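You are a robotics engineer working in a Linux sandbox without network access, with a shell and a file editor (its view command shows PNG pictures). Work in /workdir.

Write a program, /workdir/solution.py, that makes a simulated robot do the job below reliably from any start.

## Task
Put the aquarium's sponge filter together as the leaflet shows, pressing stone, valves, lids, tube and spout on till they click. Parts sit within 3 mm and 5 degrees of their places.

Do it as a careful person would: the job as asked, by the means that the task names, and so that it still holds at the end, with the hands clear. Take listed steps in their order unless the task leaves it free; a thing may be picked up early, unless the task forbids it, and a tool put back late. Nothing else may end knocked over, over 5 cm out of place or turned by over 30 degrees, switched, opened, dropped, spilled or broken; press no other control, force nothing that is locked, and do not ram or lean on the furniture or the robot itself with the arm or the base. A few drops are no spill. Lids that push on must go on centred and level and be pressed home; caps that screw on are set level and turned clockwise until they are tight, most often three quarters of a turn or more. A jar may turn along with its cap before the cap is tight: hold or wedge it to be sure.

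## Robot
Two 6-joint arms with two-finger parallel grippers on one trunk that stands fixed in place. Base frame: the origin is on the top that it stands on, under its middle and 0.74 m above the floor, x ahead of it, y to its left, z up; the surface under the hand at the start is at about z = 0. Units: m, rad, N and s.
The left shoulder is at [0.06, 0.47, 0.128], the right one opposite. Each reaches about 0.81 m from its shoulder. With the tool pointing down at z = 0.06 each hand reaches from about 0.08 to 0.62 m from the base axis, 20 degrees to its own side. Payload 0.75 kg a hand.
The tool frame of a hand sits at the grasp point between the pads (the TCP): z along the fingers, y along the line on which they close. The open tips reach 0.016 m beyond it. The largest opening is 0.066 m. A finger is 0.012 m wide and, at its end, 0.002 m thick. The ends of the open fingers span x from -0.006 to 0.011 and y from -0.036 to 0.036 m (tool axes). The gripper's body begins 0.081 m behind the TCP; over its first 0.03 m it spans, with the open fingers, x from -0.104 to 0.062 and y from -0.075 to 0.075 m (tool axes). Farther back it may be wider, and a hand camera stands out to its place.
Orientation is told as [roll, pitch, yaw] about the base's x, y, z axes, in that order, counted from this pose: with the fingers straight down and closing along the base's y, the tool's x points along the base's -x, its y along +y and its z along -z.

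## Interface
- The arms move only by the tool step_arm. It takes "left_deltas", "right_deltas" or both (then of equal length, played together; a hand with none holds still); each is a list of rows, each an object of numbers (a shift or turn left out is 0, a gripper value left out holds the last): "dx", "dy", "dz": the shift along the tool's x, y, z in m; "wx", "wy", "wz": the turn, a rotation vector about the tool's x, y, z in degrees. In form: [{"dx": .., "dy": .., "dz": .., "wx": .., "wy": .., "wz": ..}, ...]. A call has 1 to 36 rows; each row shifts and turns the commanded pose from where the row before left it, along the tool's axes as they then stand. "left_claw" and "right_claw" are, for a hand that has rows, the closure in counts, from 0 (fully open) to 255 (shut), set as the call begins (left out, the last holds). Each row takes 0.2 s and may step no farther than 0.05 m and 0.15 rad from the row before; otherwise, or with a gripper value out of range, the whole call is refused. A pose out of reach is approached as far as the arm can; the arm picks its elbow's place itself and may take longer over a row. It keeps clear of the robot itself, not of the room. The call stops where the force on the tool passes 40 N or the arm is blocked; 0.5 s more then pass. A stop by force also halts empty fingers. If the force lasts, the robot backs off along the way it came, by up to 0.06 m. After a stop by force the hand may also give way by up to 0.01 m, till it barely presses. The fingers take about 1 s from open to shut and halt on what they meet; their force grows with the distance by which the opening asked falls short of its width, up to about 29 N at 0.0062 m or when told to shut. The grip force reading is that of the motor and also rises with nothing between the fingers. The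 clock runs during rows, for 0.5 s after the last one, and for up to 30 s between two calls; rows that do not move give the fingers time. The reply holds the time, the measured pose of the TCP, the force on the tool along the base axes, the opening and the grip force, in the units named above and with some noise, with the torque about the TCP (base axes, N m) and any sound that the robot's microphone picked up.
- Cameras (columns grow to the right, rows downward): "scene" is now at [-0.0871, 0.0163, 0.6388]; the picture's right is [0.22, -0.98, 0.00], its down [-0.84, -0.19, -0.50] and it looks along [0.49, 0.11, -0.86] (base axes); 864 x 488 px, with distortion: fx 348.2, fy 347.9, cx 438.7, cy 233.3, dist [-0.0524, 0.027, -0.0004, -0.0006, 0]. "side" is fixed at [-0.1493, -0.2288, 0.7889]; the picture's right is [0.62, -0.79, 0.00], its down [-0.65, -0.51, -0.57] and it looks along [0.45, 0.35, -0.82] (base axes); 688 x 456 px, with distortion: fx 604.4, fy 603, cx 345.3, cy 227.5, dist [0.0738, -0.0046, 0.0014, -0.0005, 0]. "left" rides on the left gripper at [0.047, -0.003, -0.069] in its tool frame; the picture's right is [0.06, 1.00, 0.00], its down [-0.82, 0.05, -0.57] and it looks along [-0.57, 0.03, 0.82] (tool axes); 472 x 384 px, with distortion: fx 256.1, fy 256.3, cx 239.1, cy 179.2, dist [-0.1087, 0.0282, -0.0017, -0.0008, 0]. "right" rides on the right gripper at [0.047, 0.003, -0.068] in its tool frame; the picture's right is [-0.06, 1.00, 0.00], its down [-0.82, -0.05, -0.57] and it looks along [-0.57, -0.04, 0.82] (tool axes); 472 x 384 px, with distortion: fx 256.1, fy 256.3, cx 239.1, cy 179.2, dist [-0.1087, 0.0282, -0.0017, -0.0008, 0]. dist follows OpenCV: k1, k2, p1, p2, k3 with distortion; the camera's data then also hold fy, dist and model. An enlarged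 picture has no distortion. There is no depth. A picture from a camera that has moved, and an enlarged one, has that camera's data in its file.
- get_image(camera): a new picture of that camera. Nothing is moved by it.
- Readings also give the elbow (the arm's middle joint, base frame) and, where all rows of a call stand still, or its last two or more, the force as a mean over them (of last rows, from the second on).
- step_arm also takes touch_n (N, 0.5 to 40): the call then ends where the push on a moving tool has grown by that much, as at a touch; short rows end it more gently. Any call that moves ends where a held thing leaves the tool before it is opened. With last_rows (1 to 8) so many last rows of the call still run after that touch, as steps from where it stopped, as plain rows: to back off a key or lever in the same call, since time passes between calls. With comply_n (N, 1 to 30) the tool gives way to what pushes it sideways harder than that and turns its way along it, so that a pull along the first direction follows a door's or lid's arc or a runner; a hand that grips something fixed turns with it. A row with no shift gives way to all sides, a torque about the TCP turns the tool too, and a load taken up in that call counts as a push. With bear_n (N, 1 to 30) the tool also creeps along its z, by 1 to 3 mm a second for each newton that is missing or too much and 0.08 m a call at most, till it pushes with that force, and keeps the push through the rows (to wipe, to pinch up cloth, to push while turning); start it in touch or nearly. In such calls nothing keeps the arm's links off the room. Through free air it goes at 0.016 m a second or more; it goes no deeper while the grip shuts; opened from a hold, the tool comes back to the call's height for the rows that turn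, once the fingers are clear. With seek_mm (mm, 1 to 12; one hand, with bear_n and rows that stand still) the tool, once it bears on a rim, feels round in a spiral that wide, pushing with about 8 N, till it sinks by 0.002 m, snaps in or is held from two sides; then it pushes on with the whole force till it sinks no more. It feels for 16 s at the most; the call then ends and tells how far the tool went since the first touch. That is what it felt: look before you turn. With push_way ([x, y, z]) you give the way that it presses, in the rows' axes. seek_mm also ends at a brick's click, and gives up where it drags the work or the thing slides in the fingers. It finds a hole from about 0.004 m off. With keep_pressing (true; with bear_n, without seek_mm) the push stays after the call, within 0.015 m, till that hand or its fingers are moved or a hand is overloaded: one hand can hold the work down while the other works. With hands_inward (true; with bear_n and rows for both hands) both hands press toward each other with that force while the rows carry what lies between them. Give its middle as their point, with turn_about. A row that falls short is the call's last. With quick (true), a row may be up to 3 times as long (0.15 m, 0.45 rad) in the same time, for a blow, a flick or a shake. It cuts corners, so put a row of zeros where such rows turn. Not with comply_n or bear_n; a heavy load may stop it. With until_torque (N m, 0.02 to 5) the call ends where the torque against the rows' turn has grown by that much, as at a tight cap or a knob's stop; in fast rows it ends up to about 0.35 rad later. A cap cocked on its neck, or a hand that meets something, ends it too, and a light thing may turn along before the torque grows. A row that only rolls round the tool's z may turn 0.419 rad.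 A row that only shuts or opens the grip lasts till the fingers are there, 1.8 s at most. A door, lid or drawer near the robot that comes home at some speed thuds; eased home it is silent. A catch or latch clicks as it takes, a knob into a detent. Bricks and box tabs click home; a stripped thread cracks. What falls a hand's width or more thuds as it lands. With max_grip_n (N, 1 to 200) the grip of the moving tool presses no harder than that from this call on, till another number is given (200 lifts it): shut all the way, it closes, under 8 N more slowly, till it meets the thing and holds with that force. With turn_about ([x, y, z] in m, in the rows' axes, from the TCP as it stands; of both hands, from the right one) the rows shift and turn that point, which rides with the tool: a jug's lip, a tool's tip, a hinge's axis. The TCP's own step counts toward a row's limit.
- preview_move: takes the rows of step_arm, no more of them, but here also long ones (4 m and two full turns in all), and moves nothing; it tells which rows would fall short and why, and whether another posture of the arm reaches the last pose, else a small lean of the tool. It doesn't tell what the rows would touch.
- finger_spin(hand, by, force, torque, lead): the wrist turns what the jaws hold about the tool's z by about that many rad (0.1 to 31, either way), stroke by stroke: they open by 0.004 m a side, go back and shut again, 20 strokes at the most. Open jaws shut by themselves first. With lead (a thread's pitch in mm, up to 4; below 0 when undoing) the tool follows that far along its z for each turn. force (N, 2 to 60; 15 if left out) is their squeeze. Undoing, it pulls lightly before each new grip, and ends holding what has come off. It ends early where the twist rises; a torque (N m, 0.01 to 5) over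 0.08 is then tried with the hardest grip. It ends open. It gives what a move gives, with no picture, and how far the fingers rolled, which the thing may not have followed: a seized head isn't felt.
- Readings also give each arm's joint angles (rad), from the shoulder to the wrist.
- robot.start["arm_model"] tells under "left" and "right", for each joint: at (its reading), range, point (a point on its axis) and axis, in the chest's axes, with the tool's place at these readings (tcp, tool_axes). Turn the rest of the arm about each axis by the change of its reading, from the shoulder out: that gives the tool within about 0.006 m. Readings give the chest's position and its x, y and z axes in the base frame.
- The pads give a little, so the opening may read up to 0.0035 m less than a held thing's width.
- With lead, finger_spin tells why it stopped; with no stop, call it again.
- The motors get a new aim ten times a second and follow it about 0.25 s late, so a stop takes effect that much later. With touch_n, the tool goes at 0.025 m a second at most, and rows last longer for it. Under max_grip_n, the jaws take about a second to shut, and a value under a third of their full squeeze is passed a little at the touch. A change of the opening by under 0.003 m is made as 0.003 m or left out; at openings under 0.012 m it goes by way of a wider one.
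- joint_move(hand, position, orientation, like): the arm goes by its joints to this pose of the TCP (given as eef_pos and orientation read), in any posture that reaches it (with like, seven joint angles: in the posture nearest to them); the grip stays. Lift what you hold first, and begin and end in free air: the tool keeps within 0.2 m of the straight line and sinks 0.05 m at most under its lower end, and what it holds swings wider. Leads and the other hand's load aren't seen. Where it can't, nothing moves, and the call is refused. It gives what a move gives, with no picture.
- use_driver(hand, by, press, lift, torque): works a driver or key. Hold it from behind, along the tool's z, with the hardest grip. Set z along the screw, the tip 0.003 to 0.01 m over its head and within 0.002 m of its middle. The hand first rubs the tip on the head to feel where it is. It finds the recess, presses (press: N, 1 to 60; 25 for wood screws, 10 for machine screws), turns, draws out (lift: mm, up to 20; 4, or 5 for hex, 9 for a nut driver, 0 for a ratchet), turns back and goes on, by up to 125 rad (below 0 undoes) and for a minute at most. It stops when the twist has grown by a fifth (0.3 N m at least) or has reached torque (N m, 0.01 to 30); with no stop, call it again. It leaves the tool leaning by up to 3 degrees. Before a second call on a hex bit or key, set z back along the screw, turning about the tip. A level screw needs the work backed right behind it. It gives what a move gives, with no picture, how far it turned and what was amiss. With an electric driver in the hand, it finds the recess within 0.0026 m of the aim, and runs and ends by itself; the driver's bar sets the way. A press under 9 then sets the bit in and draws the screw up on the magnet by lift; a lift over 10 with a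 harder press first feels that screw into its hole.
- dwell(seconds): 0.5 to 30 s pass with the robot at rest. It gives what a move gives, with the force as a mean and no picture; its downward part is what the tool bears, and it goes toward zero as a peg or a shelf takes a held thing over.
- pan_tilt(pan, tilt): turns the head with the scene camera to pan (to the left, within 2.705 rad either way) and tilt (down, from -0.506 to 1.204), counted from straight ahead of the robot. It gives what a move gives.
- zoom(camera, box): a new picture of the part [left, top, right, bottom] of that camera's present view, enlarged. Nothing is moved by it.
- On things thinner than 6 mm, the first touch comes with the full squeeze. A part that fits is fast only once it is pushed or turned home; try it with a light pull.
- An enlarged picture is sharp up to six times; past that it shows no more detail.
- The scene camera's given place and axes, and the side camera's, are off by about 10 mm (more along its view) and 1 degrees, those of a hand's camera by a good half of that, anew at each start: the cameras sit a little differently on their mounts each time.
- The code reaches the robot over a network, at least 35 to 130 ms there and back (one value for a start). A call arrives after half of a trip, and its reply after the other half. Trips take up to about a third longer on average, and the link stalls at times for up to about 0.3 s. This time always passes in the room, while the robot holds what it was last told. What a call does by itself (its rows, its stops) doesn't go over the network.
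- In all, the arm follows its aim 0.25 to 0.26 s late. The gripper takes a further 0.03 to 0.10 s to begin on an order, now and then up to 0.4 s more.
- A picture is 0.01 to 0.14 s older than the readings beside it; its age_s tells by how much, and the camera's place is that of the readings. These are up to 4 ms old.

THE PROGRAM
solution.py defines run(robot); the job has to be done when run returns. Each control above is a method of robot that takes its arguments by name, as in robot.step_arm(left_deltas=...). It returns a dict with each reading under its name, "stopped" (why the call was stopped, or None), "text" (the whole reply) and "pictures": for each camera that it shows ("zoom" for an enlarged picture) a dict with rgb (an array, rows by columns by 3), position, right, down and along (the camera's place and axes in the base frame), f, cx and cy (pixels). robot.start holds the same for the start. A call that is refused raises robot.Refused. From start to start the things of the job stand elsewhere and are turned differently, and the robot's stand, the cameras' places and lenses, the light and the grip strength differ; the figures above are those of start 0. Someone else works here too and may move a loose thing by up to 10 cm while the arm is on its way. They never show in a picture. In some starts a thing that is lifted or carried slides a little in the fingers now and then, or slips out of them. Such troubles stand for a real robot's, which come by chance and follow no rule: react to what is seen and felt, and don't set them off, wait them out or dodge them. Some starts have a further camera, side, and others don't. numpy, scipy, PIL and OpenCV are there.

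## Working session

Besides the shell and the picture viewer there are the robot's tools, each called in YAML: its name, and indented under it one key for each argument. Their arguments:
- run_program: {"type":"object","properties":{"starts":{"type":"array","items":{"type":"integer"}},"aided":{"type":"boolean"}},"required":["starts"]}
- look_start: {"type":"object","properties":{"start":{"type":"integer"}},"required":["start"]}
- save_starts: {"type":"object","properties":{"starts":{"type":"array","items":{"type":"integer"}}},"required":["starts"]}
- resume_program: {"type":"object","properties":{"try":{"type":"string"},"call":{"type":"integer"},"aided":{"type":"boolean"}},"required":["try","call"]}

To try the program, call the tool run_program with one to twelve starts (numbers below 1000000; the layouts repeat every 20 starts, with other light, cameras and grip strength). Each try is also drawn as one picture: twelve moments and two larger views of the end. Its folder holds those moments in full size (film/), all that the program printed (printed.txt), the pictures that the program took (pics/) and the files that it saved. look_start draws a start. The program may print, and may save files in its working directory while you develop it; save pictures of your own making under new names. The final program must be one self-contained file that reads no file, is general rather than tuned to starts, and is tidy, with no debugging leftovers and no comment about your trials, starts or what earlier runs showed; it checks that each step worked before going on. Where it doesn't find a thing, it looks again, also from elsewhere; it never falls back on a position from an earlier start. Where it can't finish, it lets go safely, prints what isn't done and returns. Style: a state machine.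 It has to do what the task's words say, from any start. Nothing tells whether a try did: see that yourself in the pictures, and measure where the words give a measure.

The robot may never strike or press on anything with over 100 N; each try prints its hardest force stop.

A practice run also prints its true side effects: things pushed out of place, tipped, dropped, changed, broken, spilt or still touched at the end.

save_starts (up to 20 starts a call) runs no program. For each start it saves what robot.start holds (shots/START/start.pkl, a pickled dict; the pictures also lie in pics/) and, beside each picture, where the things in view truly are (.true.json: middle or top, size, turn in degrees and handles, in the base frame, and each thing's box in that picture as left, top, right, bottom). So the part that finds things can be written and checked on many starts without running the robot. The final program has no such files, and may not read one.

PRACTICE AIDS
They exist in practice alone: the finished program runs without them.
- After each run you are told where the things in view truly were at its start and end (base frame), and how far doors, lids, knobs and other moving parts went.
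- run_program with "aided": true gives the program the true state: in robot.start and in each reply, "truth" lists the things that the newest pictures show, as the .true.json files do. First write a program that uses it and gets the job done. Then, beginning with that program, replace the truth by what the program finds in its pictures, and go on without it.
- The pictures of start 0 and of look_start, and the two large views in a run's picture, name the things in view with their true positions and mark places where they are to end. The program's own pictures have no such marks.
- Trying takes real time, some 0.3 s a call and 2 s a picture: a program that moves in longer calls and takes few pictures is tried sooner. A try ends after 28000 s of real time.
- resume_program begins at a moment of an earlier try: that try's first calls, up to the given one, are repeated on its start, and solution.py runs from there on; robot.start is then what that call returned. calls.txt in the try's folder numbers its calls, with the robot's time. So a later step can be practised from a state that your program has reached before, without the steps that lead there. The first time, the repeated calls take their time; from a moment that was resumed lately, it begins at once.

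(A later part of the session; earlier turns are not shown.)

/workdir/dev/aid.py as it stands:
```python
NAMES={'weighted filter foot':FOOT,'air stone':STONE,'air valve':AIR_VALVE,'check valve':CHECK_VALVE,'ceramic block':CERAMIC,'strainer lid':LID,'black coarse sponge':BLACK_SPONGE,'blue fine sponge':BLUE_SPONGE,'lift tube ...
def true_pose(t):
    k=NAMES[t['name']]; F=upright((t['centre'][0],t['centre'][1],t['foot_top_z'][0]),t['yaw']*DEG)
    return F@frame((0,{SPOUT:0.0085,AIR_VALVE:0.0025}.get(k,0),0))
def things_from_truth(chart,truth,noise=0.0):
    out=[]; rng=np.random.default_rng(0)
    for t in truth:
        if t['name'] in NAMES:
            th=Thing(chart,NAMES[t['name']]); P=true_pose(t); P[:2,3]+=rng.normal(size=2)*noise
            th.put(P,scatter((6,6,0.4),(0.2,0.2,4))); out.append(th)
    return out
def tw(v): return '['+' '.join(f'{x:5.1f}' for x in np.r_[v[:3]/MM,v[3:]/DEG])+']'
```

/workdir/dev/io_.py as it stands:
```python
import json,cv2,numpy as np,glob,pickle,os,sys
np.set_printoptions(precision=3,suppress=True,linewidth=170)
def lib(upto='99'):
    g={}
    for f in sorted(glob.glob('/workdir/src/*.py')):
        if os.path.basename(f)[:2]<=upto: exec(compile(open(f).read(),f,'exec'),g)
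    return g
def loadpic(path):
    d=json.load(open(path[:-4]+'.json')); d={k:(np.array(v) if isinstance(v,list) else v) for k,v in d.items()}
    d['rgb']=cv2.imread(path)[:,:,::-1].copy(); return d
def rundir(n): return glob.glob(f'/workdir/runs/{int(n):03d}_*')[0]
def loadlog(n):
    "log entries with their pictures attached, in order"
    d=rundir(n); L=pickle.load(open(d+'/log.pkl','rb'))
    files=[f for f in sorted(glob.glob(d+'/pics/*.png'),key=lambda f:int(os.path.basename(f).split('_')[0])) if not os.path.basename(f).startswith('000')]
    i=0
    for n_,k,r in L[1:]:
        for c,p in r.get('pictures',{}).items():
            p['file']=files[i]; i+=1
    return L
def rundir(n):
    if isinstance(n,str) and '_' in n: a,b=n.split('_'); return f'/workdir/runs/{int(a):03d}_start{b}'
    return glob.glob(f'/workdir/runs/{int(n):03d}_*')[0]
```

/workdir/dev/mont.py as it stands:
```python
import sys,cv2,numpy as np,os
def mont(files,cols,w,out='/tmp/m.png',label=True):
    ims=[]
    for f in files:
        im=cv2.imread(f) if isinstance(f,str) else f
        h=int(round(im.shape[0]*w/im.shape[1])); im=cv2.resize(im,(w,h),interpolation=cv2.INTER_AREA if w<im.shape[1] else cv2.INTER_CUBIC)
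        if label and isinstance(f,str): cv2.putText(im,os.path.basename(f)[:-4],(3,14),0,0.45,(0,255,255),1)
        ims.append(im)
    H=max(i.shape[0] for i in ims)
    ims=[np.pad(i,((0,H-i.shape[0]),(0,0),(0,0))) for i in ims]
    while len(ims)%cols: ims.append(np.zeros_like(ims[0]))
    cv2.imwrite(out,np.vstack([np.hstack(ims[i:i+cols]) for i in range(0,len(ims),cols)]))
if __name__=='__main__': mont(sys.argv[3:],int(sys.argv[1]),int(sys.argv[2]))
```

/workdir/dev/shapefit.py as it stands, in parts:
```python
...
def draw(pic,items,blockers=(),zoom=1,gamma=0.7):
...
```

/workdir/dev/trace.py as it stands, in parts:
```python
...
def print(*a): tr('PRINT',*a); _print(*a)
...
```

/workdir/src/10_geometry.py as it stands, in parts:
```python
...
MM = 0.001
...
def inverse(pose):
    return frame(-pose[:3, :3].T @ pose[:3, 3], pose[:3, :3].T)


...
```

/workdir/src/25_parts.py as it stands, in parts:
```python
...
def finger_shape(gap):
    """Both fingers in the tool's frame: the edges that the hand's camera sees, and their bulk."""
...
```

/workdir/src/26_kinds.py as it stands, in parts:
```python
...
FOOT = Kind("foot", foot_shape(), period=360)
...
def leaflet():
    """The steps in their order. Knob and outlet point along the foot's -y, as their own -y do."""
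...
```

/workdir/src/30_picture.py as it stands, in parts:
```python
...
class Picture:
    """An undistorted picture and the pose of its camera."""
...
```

```bash
cd /workdir; ls runs | tail -5; awk '/== thread strainer/{n++} n==2' runs/014_start0/trace.txt | cut -c1-150 | grep -v "obs.*foot" | head -50; echo ....; tail -22 runs/014_start41/trace.txt | cut -c1-150
```

```text
012_start0
013_start0
013_start41
014_start0
014_start41
== thread strainer lid t=438 call=373
   travel -> None (1) at [ 4.04 -0.64 41.31] tilt 0.7 T(278,90,b69,tilt0,yaw-11) F [ 0.8 -1.8  3.6] gap 14.4  
     obs83 strainer lid   n=166 sup=0.67 sur= 0.2 d=[ -0.1   0.1   0.1   0.0   0.0  -0.0] ok=True
   regard -> None (2) at [ 4.58 -0.38 40.79] tilt 1.1 T(278,90,b69,tilt0,yaw-11) F [ 0.8 -1.8  3.6] gap 14.4  
     obs85 strainer lid   n=166 sup=0.64 sur= 0.2 d=[ -0.1   0.1   0.1  -0.0  -0.0   0.0] ok=True
   regard -> None (2) at [ 0.94  0.39 25.77] tilt 0.4 T(274,91,b54,tilt1,yaw-12) F [-0.9  0.2  3.6] gap 14.4  
   settle -> True (1) at [ 0.62  0.16 21.47] tilt 0.3 T(274,90,b50,tilt1,yaw-11) F [-0.2  2.9  2.2] gap 14.4  
     obs87 strainer lid   n=166 sup=0.62 sur= 0.5 d=[ -0.1   0.1   0.1   0.0  -0.0   0.0] ok=True
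   regard -> None (2) at [-1.39 -0.15 12.07] tilt 0.2 T(272,91,b40,tilt1,yaw-11) F [ 1.7 -1.8  3.3] gap 14.4  
   settle -> True (1) at [ 0.65 -0.83 11.08] tilt 0.3 T(274,90,b39,tilt1,yaw-11) F [-1.9  3.3  2.2] gap 14.4  
   tap -> False (1) at [ 1.01 -1.08 10.69] tilt 0.3 T(274,89,b38,tilt2,yaw-11) F [-1.7  3.1  5.7] gap 14.4  
     obs89 strainer lid   n=166 sup=0.63 sur= 1.2 d=[ -0.3   0.5   0.1   0.6   0.4   0.0] ok=True
   regard -> None (2) at [ 0.52 -0.94 10.83] tilt 0.5 T(274,89,b38,tilt2,yaw-11) F [-1.7  3.1  5.7] gap 14.4  
   settle -> True (4) at [ 0.16  0.18 13.12] tilt 0.8 T(274,91,b41,tilt1,yaw-11) F [ 1.  -0.2  2.5] gap 14.4  
   tap -> False (2) at [-0.48  0.89 10.45] tilt 0.4 T(273,92,b39,tilt1,yaw-11) F [-0.3  0.9  2.5] gap 14.4  
     obs91 strainer lid   n=166 sup=0.66 sur= 0.2 d=[ -0.1   0.1   0.2   0.1   0.1   0.0] ok=True
   regard -> None (2) at [-0.5   0.96 10.59] tilt 0.3 T(273,92,b39,tilt1,yaw-11) F [-0.3  0.9  2.5] gap 14.4  
   settle -> True (1) at [ 0.24 -0.13 12.14] tilt 0.8 T(274,91,b40,tilt1,yaw-11) F [ 2.5 -3.4 -0.9] gap 14.4  
   tap -> False (1) at [-0.39  0.01 11.77] tilt 0.6 T(273,91,b40,tilt1,yaw-11) F [ 0.2 -1.4  3.6] gap 14.4  
     obs93 strainer lid   n=166 sup=0.64 sur= 0.1 d=[ -0.0   0.0   0.2   0.0   0.0  -0.0] ok=True
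   regard -> None (2) at [-0.36  0.05 11.96] tilt 0.6 T(273,91,b40,tilt1,yaw-11) F [ 0.2 -1.4  3.6] gap 14.4  
   settle -> True (3) at [ 0.48 -0.3  13.67] tilt 0.4 T(274,90,b42,tilt1,yaw-11) F [-3.1  6.9 -0.5] gap 14.4  
   tap -> False (2) at [ 1.22 -1.61 11.59] tilt 0.1 T(275,89,b39,tilt1,yaw-11) F [-3.6  7.6  3.5] gap 14.4  
     obs95 strainer lid   n=166 sup=0.63 sur= 0.2 d=[ -0.1   0.1  -0.2   0.1   0.0  -0.0] ok=True
   regard -> None (2) at [ 1.18 -1.49 11.4 ] tilt 0.1 T(275,89,b39,tilt1,yaw-11) F [-3.6  7.6  3.5] gap 14.4  
   settle -> True (8) at [ 0.87 -0.16 13.4 ] tilt 0.1 T(274,90,b41,tilt1,yaw-11) F [  5.3 -10.5  -1.6] gap 14.4  
   tap -> False (2) at [ 0.6   0.36 10.74] tilt 0.3 T(274,90,b38,tilt1,yaw-11) F [-0.6  1.3  2.6] gap 14.4  
     obs97 strainer lid   n=166 sup=0.65 sur= 0.2 d=[  0.0  -0.0   0.2  -0.1  -0.0   0.0] ok=True
   regard -> None (2) at [ 0.56  0.27 10.98] tilt 0.3 T(274,90,b38,tilt1,yaw-11) F [-0.6  1.3  2.6] gap 14.4  
   settle -> True (6) at [-0.22 -0.6  13.  ] tilt 0.2 T(273,90,b41,tilt1,yaw-11) F [ 1.1 -1.6 -3.8] gap 14.4  
   tap -> False (2) at [-0.43 -0.34 10.18] tilt 0.4 T(273,90,b37,tilt1,yaw-11) F [-2.9  5.7  2.3] gap 14.4  
     obs99 strainer lid   n=166 sup=0.63 sur= 0.1 d=[  0.0   0.0  -0.2   0.1  -0.0  -0.0] ok=True
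   regard -> None (2) at [-0.49 -0.28 10.01] tilt 0.4 T(273,90,b37,tilt1,yaw-11) F [-2.9  5.7  2.3] gap 14.4  
   settle -> False (14) at [ 0.16  1.37 11.6 ] tilt 0.3 T(274,91,b39,tilt1,yaw-11) F [ 0.5 -0.5 -0.8] gap 14.4  
   tap -> False (1) at [ 0.89  0.68 11.3 ] tilt 0.3 T(274,91,b39,tilt1,yaw-11) F [ 0.4 -1.1  2.5] gap 14.4  
     obs101 strainer lid   n=166 sup=0.65 sur= 0.0 d=[ -0.0   0.0   0.0   0.1   0.0  -0.0] ok=True
   regard -> None (2) at [ 0.81  0.69 11.29] tilt 0.3 T(274,91,b39,tilt1,yaw-11) F [ 0.4 -1.1  2.5] gap 14.4  
   settle -> True (7) at [-0.34 -0.88 13.47] tilt 0.6 T(273,90,b42,tilt1,yaw-11) F [ 1.8 -3.9 -0.7] gap 14.4  
   tap -> False (2) at [-0.75 -1.23 10.56] tilt 0.3 T(273,90,b38,tilt1,yaw-11) F [-1.9  1.6  3.4] gap 14.4  
     obs103 strainer lid   n=166 sup=0.66 sur= 0.1 d=[ -0.0   0.0   0.0   0.1   0.0  -0.0] ok=True
   regard -> None (2) at [-0.75 -1.09 10.65] tilt 0.3 T(273,90,b38,tilt1,yaw-11) F [-1.9  1.6  3.4] gap 14.4  
   settle -> True (0) at [-1.28 -0.66 12.32] tilt 0.3 T(273,90,b40,tilt1,yaw-11) F [ 2.3 -6.5 -4.3] gap 14.4  
   tap -> False (2) at [-1.35 -0.27  9.68] tilt 0.3 T(272,90,b37,tilt1,yaw-11) F [-0.2  0.3  2.3] gap 14.4  
     obs105 strainer lid   n=166 sup=0.63 sur= 0.1 d=[  0.0  -0.0  -0.1  -0.0  -0.0  -0.0] ok=True
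   regard -> None (2) at [-1.29 -0.41  9.66] tilt 0.3 T(273,90,b37,tilt1,yaw-11) F [-0.2  0.3  2.3] gap 14.4  
   settle -> True (5) at [ 1.55 -0.84 10.74] tilt 0.7 T(275,90,b39,tilt1,yaw-11) F [ 3.7 -8.6 -0.7] gap 14.4  
   tap -> False (1) at [ 0.91 -0.36  9.95] tilt 0.6 T(274,90,b38,tilt1,yaw-11) F [ 1.  -1.3  6.9] gap 14.4  
     obs107 strainer lid   n=166 sup=0.63 sur= 0.3 d=[ -0.1   0.2   0.1   0.4   0.2   0.0] ok=True
   regard -> None (2) at [ 0.86 -0.22 10.  ] tilt 0.2 T(274,90,b38,tilt1,yaw-10) F [ 1.  -1.3  6.9] gap 14.4  
   settle -> True (3) at [ 0.7   1.11 12.09] tilt 0.4 T(274,92,b40,tilt1,yaw-10) F [ 3.9 -9.1  1.9] gap 14.4  
....
     obs110 black sponge   n=174 sup=0.48 sur= 7.7 d=[ -0.8   2.2   2.7   0.0  -0.9   0.1] ok=True
     obs110 black sponge   n=174 sup=0.48 sur= 3.0 d=[ -0.7   2.2   2.7   0.0  -1.0   0.2] ok=True
== choose blue sponge t=526 call=451
   plan right take 60/0 (-0.0) leave 90 (-0.0) spot [130.   0.   0.]
== fetch blue sponge t=526 call=451
   travel -> None (2) tip [256.2  661.34 261.69] F [-6.2 -4.6 -5.6] gap 60.5  
   spread -> None (1) tip [ 328.53 -525.75  260.9 ] F [-3.4  0.8 -3.3] gap 65.3  
   travel -> None (2) tip [360.2  -45.12  93.04] F [-0.5  1.2  3.3] gap 65.3  
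     obs111 blue sponge    n=240 sup=0.51 sur= 0.8 d=[ -1.6   2.2   0.3  -0.2   0.1   1.3] ok=True
     obs111 blue sponge    n=240 sup=0.51 sur= 0.5 d=[ -1.6   2.2   0.3  -0.2   0.1   1.3] ok=True
     obs112 blue sponge    n=241 sup=0.48 sur= 0.7 d=[ -0.1   0.4  -0.5   0.1   0.1   0.0] ok=True
     obs112 blue sponge    n=241 sup=0.49 sur= 0.7 d=[ -0.1   0.5  -0.5   0.2   0.1  -0.0] ok=True
   settle -> True (1) tip [361.41 -43.17  74.06] F [ 0.1 -0.3 -2.8] gap 65.3  
     obs113 blue sponge    n=240 sup=0.42 sur= 0.2 d=[  0.0   0.3   0.0  -0.1   0.0   0.0] ok=False
     obs113 blue sponge    n=241 sup=0.44 sur= 1.3 d=[  0.0   0.2  -0.1  -0.2   0.0  -4.4] ok=False
PRINT Setback: the blue sponge is not where it was
== recover blue sponge t=550 call=462
== finish blue sponge t=550 call=462
   travel -> None (2) tip [ 323.37 -522.07  262.81] F [-5.   2.  -5.3] gap 65.3  
PRINT Not done: blue sponge
PRINT Not done: lift tube
PRINT Not done: spout
```

```bash
cd /workdir/dev; cat > an5.py <<'E'
from shapefit import *
L=loadlog(sys.argv[1]); a,b=int(sys.argv[2]),int(sys.argv[3]); c=0
f=lambda v:' '.join(f'{x*1e3:5.1f}' for x in v[:5])
for n,k,r in L[1:]:
    if r: c+=1; last=r
    if n=='drive' and a<=c<=b:
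        print(c,k['by'][:4],int(k['loaded']),'lead0',f(k['lead0']),'| aim',f(k['aim']-k['q0']),'| moved',f(k['q1']-k['q0']),'| Fz',last[k['side']+'_ft_force'][2])
E
python3 an5.py 14_0 380 425; awk '/== thread strainer/{n++} n==2' ../runs/014_start0/trace.txt | grep "tap ->" | cut -c1-100 | tail -22
```

```text
380 jog 0 lead0   5.2   9.8   5.6  -4.2  -1.3 | aim   6.4  17.2   0.0   0.0  -4.4 | moved  -0.2   9.2   0.9   1.9  -4.0 | Fz 2.2
381 foll 0 lead0   5.2   8.3  -0.9  -1.9  -1.5 | aim   7.9  17.9  22.9  -8.1 -26.5 | moved   4.1   8.9  19.7  -1.1 -26.9 | Fz 3.3
384 jog 0 lead0   4.0   8.9   4.8  -4.2   0.3 | aim   0.0  10.2   0.0  -8.1  -9.2 | moved  -0.3   1.3   1.5  -4.7  -9.8 | Fz 2.2
385 jog 1 lead0   0.3   8.9  -1.5  -3.3   0.6 | aim   0.0  21.2   0.0   0.0   0.0 | moved  -0.3   1.7  -1.3  -0.0  -0.4 | Fz 5.7
388 jog 0 lead0   0.3  19.4   1.3   0.0   0.4 | aim   0.0 -14.4   0.0   0.0   0.0 | moved   0.2  -0.1   0.1  -0.0  -1.0 | Fz -1.9
389 jog 0 lead0  -0.2  -9.8  -0.1   0.0   1.0 | aim   0.0 -22.5  21.6  -4.7 -14.2 | moved   0.7 -17.7  23.7  -0.9 -20.7 | Fz -1.5
390 jog 0 lead0  -0.7  -6.4  -2.1  -3.8   4.0 | aim   0.0 -10.6   0.0  -5.6  -4.7 | moved  -0.1   0.3  -0.8   0.0   0.5 | Fz -3.3
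391 jog 0 lead0   0.1  -9.8   0.8  -4.2  -4.0 | aim   0.0 -10.4   0.0  -5.4  -4.2 | moved  -0.3  -4.8   2.6  -3.7 -11.8 | Fz -1.9
392 jog 0 lead0   0.3  -6.9  -2.6  -2.3   4.0 | aim   0.0  10.2   0.0   5.0  10.4 | moved  -0.3  -0.1   1.0   2.4   7.4 | Fz 2.5
393 jog 1 lead0   0.3   9.8  -1.0   2.8   3.0 | aim   0.0  17.8   0.0   0.0   0.0 | moved   0.9   2.3   2.5  -1.3  -2.6 | Fz 3.0
394 jog 1 lead0  -0.9  15.5  -2.5   1.3   2.6 | aim   0.0  14.4   0.0   0.0   0.0 | moved  -0.6   2.4  -0.3   1.2   1.8 | Fz 2.5
397 jog 0 lead0   0.6  12.1   0.3  -1.2  -1.8 | aim   0.0 -14.4   0.0   0.0   0.0 | moved  -0.2  -4.1   0.0   0.2   4.0 | Fz -3.4
398 jog 0 lead0   0.2  -9.7  -0.0  -0.2  -4.0 | aim   0.0   0.0   0.0   0.0 -11.4 | moved   0.4  -0.5   1.7  -0.4 -10.3 | Fz -0.9
399 jog 1 lead0  -0.4   0.5  -1.7   0.4  -1.9 | aim   0.0  17.8   0.0   0.0   0.0 | moved   0.4   0.6   0.4   1.1   1.3 | Fz 3.6
402 jog 0 lead0  -0.4  17.2  -0.4  -1.1  -1.3 | aim   0.0 -14.4   0.0   0.0   0.0 | moved  -0.7  -6.4   2.2   0.1  -0.0 | Fz -2.2
403 jog 0 lead0   0.7  -8.3  -2.2  -0.1   0.0 | aim   0.0  19.6 -23.1  -5.5  17.7 | moved   0.7   4.7  -5.7  -4.7  15.2 | Fz -1.8
404 jog 0 lead0  -0.7   9.8  -8.3  -1.8   2.7 | aim   0.0   0.0   0.0   0.0 -15.5 | moved  -0.1   1.1  -5.8  -0.4  -6.6 | Fz -0.3
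405 jog 0 lead0   0.1  -1.1   5.8   0.4  -4.0 | aim   0.0  11.2   0.0   4.6   4.0 | moved  -0.6   3.7  -1.6   4.4   2.8 | Fz -0.5
406 jog 1 lead0   0.6   8.0   1.6   1.4   1.8 | aim   0.0  17.8   0.0   0.0   0.0 | moved  -0.1   7.4  -4.3   1.0  -1.1 | Fz 1.8
407 jog 1 lead0   0.1  10.4   4.3  -1.0   1.1 | aim   0.0  14.4   0.0   0.0   0.0 | moved  -0.1   5.1  -7.7   0.4   7.7 | Fz 3.5
410 jog 0 lead0   0.1   9.3   7.7  -0.4  -7.7 | aim   0.0 -14.4   0.0   0.0   0.0 | moved   0.5   0.3  -2.2  -0.0  -0.0 | Fz -5.5
411 jog 0 lead0  -0.5  -9.8   2.2   0.0   0.0 | aim   0.0 -17.3  15.5  -6.3   0.0 | moved   0.5  -4.2  -0.5  -7.4   1.5 | Fz -1.8
412 jog 0 lead0  -0.5  -9.8   8.3   1.1  -1.5 | aim   0.0 -12.3  14.8   6.7   0.0 | moved   0.1  -6.2   8.9   5.4  -0.3 | Fz -2.1
413 jog 0 lead0  -0.1  -7.2   6.5   2.0   0.3 | aim   0.0  10.6   0.0  -5.4  -4.4 | moved  -1.3   0.9  -1.1   0.9  -5.2 | Fz 1.6
414 jog 0 lead0   1.3   9.7   1.1  -4.2   0.8 | aim   0.0  10.2   0.0   0.0   7.9 | moved   0.5  -0.9   1.8  -4.5  -2.0 | Fz 1.7
415 jog 0 lead0  -0.5   9.8  -1.8   4.2   4.0 | aim   0.0  10.1   0.0   6.1   7.9 | moved  -0.2   1.1  -1.7   2.6   9.6 | Fz 2.0
416 jog 0 lead0   0.2   8.9   1.7   3.4  -1.7 | aim   0.0  10.0   0.0   4.1  -5.7 | moved  -0.0   0.1   0.2  -0.0  -0.3 | Fz 1.3
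417 jog 0 lead0   0.0   9.8  -0.2   4.1  -4.0 | aim   0.0   9.8   0.0   4.1  -5.6 | moved   0.3   2.3  -0.4   0.0  -0.1 | Fz 1.2
418 jog 0 lead0  -0.3   7.7   0.4   4.1  -4.0 | aim   0.0  -9.8   0.0   0.0  -5.0 | moved   0.1  -0.8  -0.6  -0.1  -1.7 | Fz -1.6
419 jog 1 lead0  -0.1  -9.0   0.6   0.1  -3.3 | aim   0.0  17.8   0.0   0.0   0.0 | moved  -0.2   4.3   2.5  -0.1  -0.5 | Fz 0.4
420 jog 1 lead0   0.2  13.5  -2.5   0.1   0.5 | aim   0.0  14.4   0.0   0.0   0.0 | moved  -0.0   0.7  -0.7  -0.0  -1.3 | Fz 2.6
423 jog 0 lead0   0.0  13.8   0.7   0.0   1.3 | aim   0.0 -14.4   0.0   0.0   0.0 | moved   0.4  -4.5   0.3   0.2   5.6 | Fz -3.8
424 jog 0 lead0  -0.4  -9.5  -0.3  -0.2  -4.0 | aim   0.0   0.0   0.0   8.7  -9.3 | moved  -0.6  -0.9   1.6   7.3  -6.5 | Fz -2.9
425 jog 0 lead0   0.6   0.9  -1.6   2.1  -2.9 | aim   0.0   0.0   0.0  -4.0  -4.9 | moved  -0.2  -0.8   0.0  -0.3  -8.4 | Fz -0.1
   tap -> False (2) at [-1.35 -0.27  9.68] tilt 0.3 T(272,90,b37,tilt1,yaw-11) F [-0.2  0.3  2.3] ga
   tap -> False (1) at [ 0.91 -0.36  9.95] tilt 0.6 T(274,90,b38,tilt1,yaw-11) F [ 1.  -1.3  6.9] ga
   tap -> False (2) at [0.1  1.65 8.64] tilt 0.5 T(274,92,b36,tilt2,yaw-10) F [-0.7  1.1  2. ] gap 1
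   tap -> False (1) at [-1.03 -0.27 11.02] tilt 0.6 T(272,91,b39,tilt0,yaw-10) F [0.  0.2 4.8] gap 1
   tap -> False (2) at [-0.24  0.34 10.12] tilt 0.5 T(273,91,b38,tilt1,yaw-10) F [-1.2  1.7  4.1] ga
   tap -> False (1) at [ 1.83 -0.41 11.17] tilt 0.3 T(275,90,b39,tilt1,yaw-10) F [-5.2  9.1  3.5] ga
   tap -> False (4) at [-1.87  1.65  7.03] tilt 0.7 T(272,92,b35,tilt1,yaw-10) F [-0.4  1.8  2.3] ga
   tap -> False (1) at [ 0.32 -1.81  8.38] tilt 0.7 T(274,89,b36,tilt2,yaw-10) F [-1.8  5.2  5. ] ga
   tap -> False (1) at [0.29 1.84 9.79] tilt 0.2 T(274,92,b38,tilt1,yaw-9) F [-0.4  0.3  2.2] gap 14
   tap -> False (1) at [0.59 1.46 9.96] tilt 0.2 T(274,92,b38,tilt1,yaw-9) F [-1.   2.   2.3] gap 14
   tap -> False (3) at [-0.29  2.54  7.9 ] tilt 0.2 T(273,93,b36,tilt1,yaw-9) F [-1.   2.5  1.9] gap
   tap -> False (3) at [-0.79  0.14  6.51] tilt 0.5 T(273,91,b35,tilt0,yaw-9) F [-0.2 -1.6  3.4] gap
   tap -> False (1) at [2.49 0.13 8.41] tilt 0.7 T(276,91,b37,tilt1,yaw-8) F [-5.8 10.8  4.7] gap 14
   tap -> False (1) at [ 0.37 -0.47  9.89] tilt 0.6 T(274,91,b38,tilt1,yaw-8) F [-0.8  2.7  1.9] gap
   tap -> False (2) at [-1.81  1.41  9.13] tilt 0.4 T(272,93,b38,tilt1,yaw-8) F [ 0.7 -0.5  3.6] gap
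   tap -> False (2) at [-1.61  1.06  7.45] tilt 0.6 T(271,92,b36,tilt1,yaw-8) F [-0.2 -1.9  3.3] gap
   tap -> False (1) at [ 1.98 -4.15  9.77] tilt 1.1 T(275,86,b37,tilt3,yaw-6) F [-3.2  6.6  7. ] gap
   tap -> False (2) at [ 0.01 -1.97  9.69] tilt 0.1 T(273,89,b39,tilt0,yaw-6) F [-1.1  3.1  5.9] gap
   tap -> False (1) at [-2.11 -1.35 10.69] tilt 0.4 T(271,90,b40,tilt0,yaw-6) F [ 0.  -0.6  2.4] gap
   tap -> False (2) at [-2.34  0.52  9.73] tilt 0.3 T(271,92,b39,tilt0,yaw-6) F [-0.7  2.3  1.6] gap
   tap -> False (2) at [1.   1.22 8.77] tilt 0.6 T(275,92,b38,tilt0,yaw-6) F [0.4 1.8 5.2] gap 14.4 
   tap -> False (2) at [-1.07 -1.92  9.11] tilt 0.6 T(272,90,b38,tilt0,yaw-6) F [ 1.3 -1.9  5.4] gap
```

```bash
cd /workdir/dev; cat > calview.py <<'E'
from shapefit import *
globals().update(lib('69')); exec(open('/workdir/dev/aid.py').read())
from mont import mont
STEPS=leaflet()
def cals(run):
    L=loadlog(run); out=[]; z=[]
    for n,k,r in L:
        if n=='zoom': z.append(r['pictures']['zoom'])
        if n=='cal': out.append(dict(k,files=[p['file'] for p in z[-2:]],run=run))
    return out
def pics_of(c):
    ps=[Picture(loadpic(f)) for f in c['files']]
    for p in ps: p.pose=c['camera']
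    return ps
def fingers_of(o): return [(finger_shape(o['gap']),o['camera']@inverse(o['mount']),0.8*MM)]
if __name__=='__main__':
    C=cals(sys.argv[1]); ims=[]
    for a in sys.argv[4:]:
        i,j=map(int,a.split(':')); c=C[i]; p=pics_of(c)[j]
        items=[(FOOT.shape,c['foot']),(STEPS[c['step']].kind.shape,c['part'])]
        bl=fingers_of(c)+[(STEPS[s].kind.shape,P,0.3*MM) for s,P in c['seated']]
        ims.append(draw(p,items[j:j+1],bl+[items[1-j]+(-0.3*MM,)],zoom=2))
    mont(ims,int(sys.argv[2]),int(sys.argv[3]))
E
python3 calview.py 14_41 2 900 1:0 3:0 5:0 7:0
```

```text
(no output)
```

View /tmp/m.png

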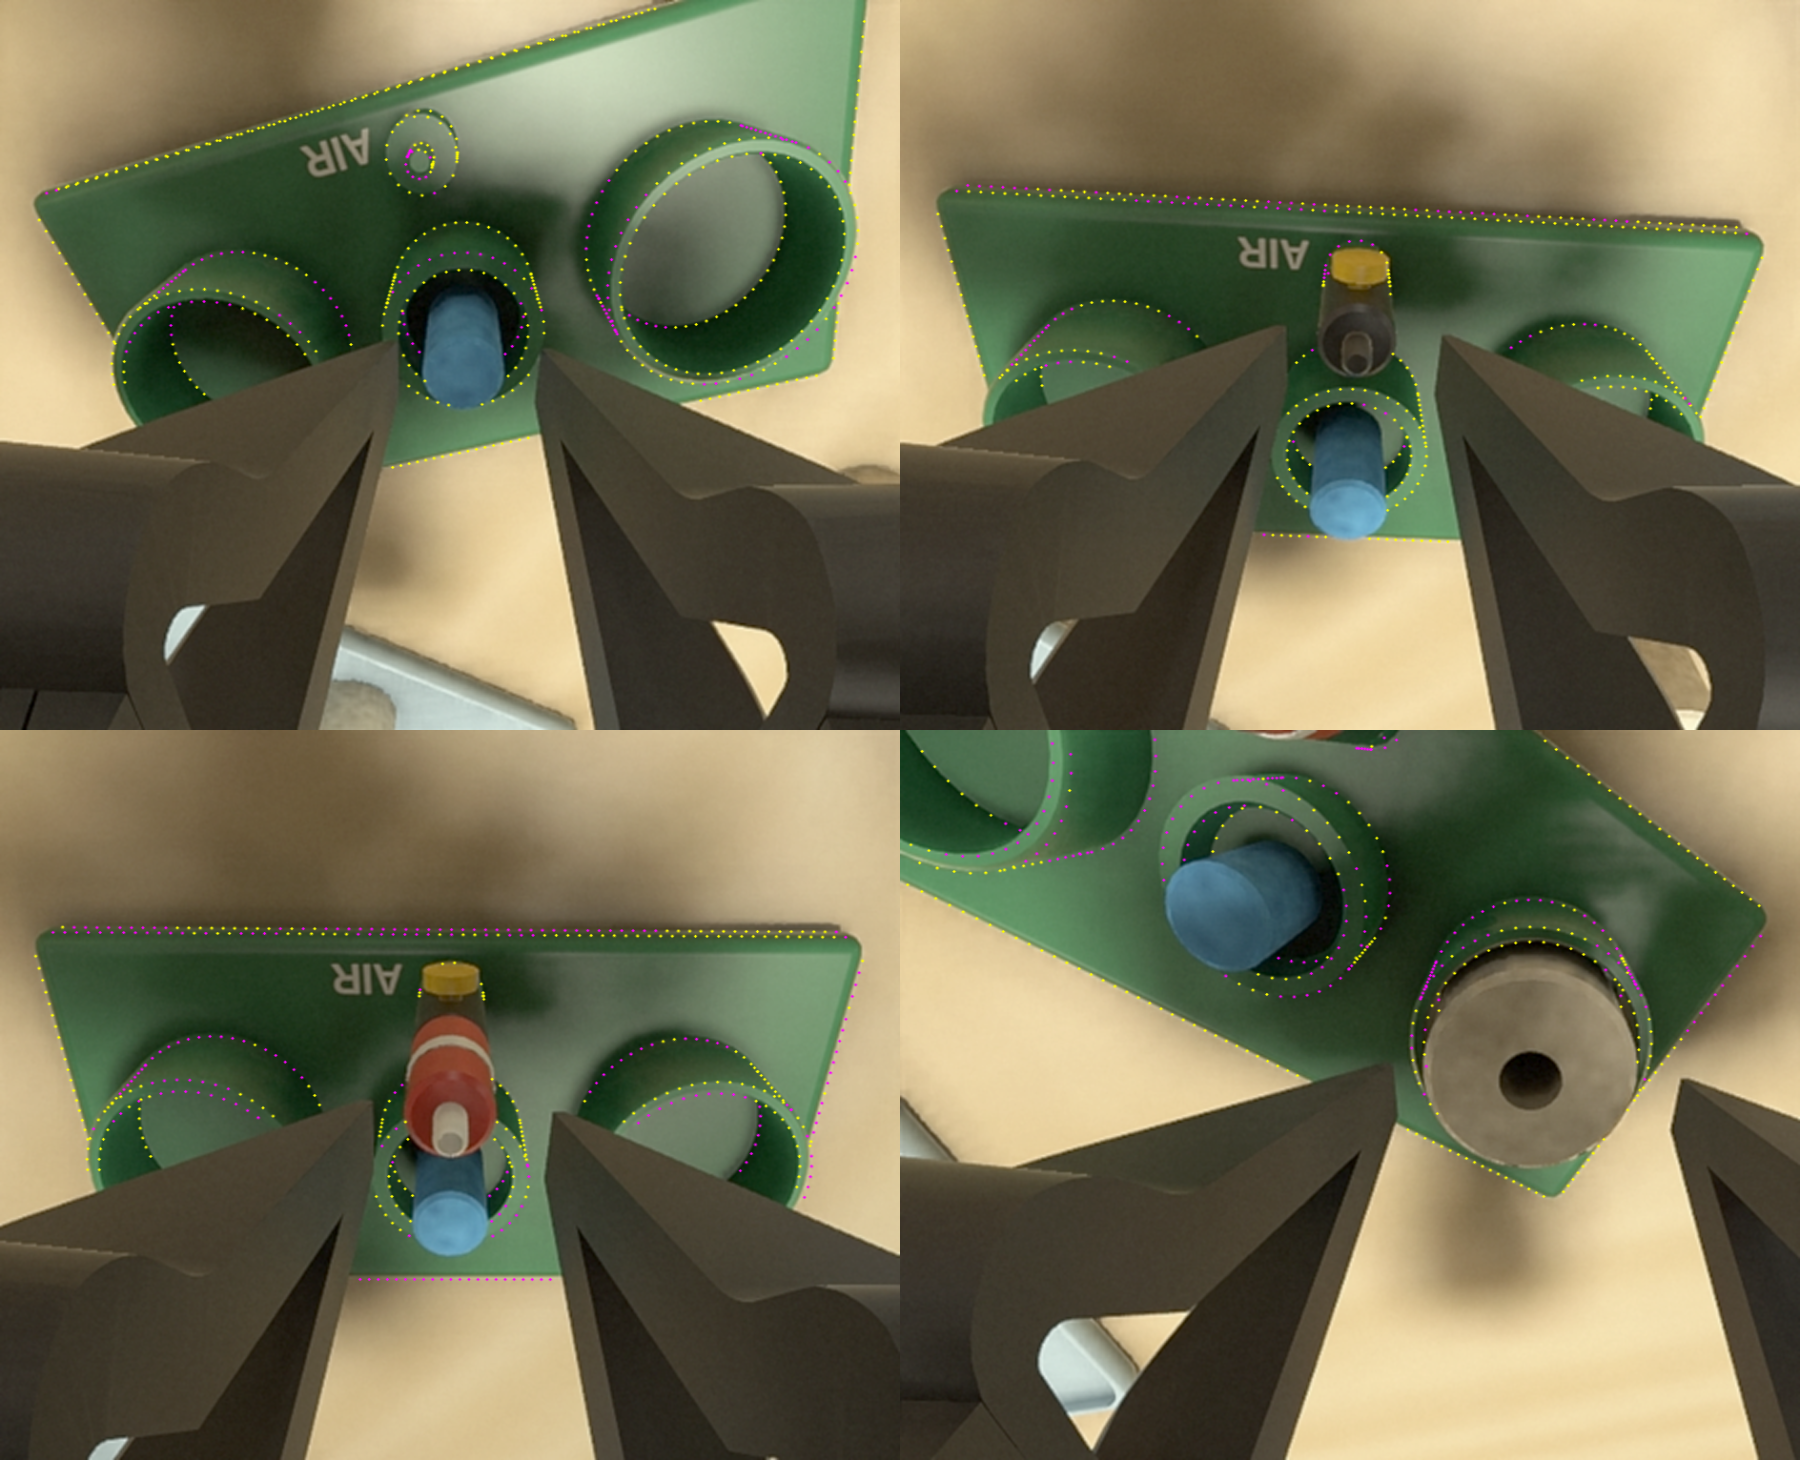

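```bash
cd /workdir/dev; python3 calview.py 14_41 4 470 0:1 1:1 2:1 3:1 4:1 5:1 6:1 7:1 10:1 11:1 14:1 15:1
```

```text
(no output)
```

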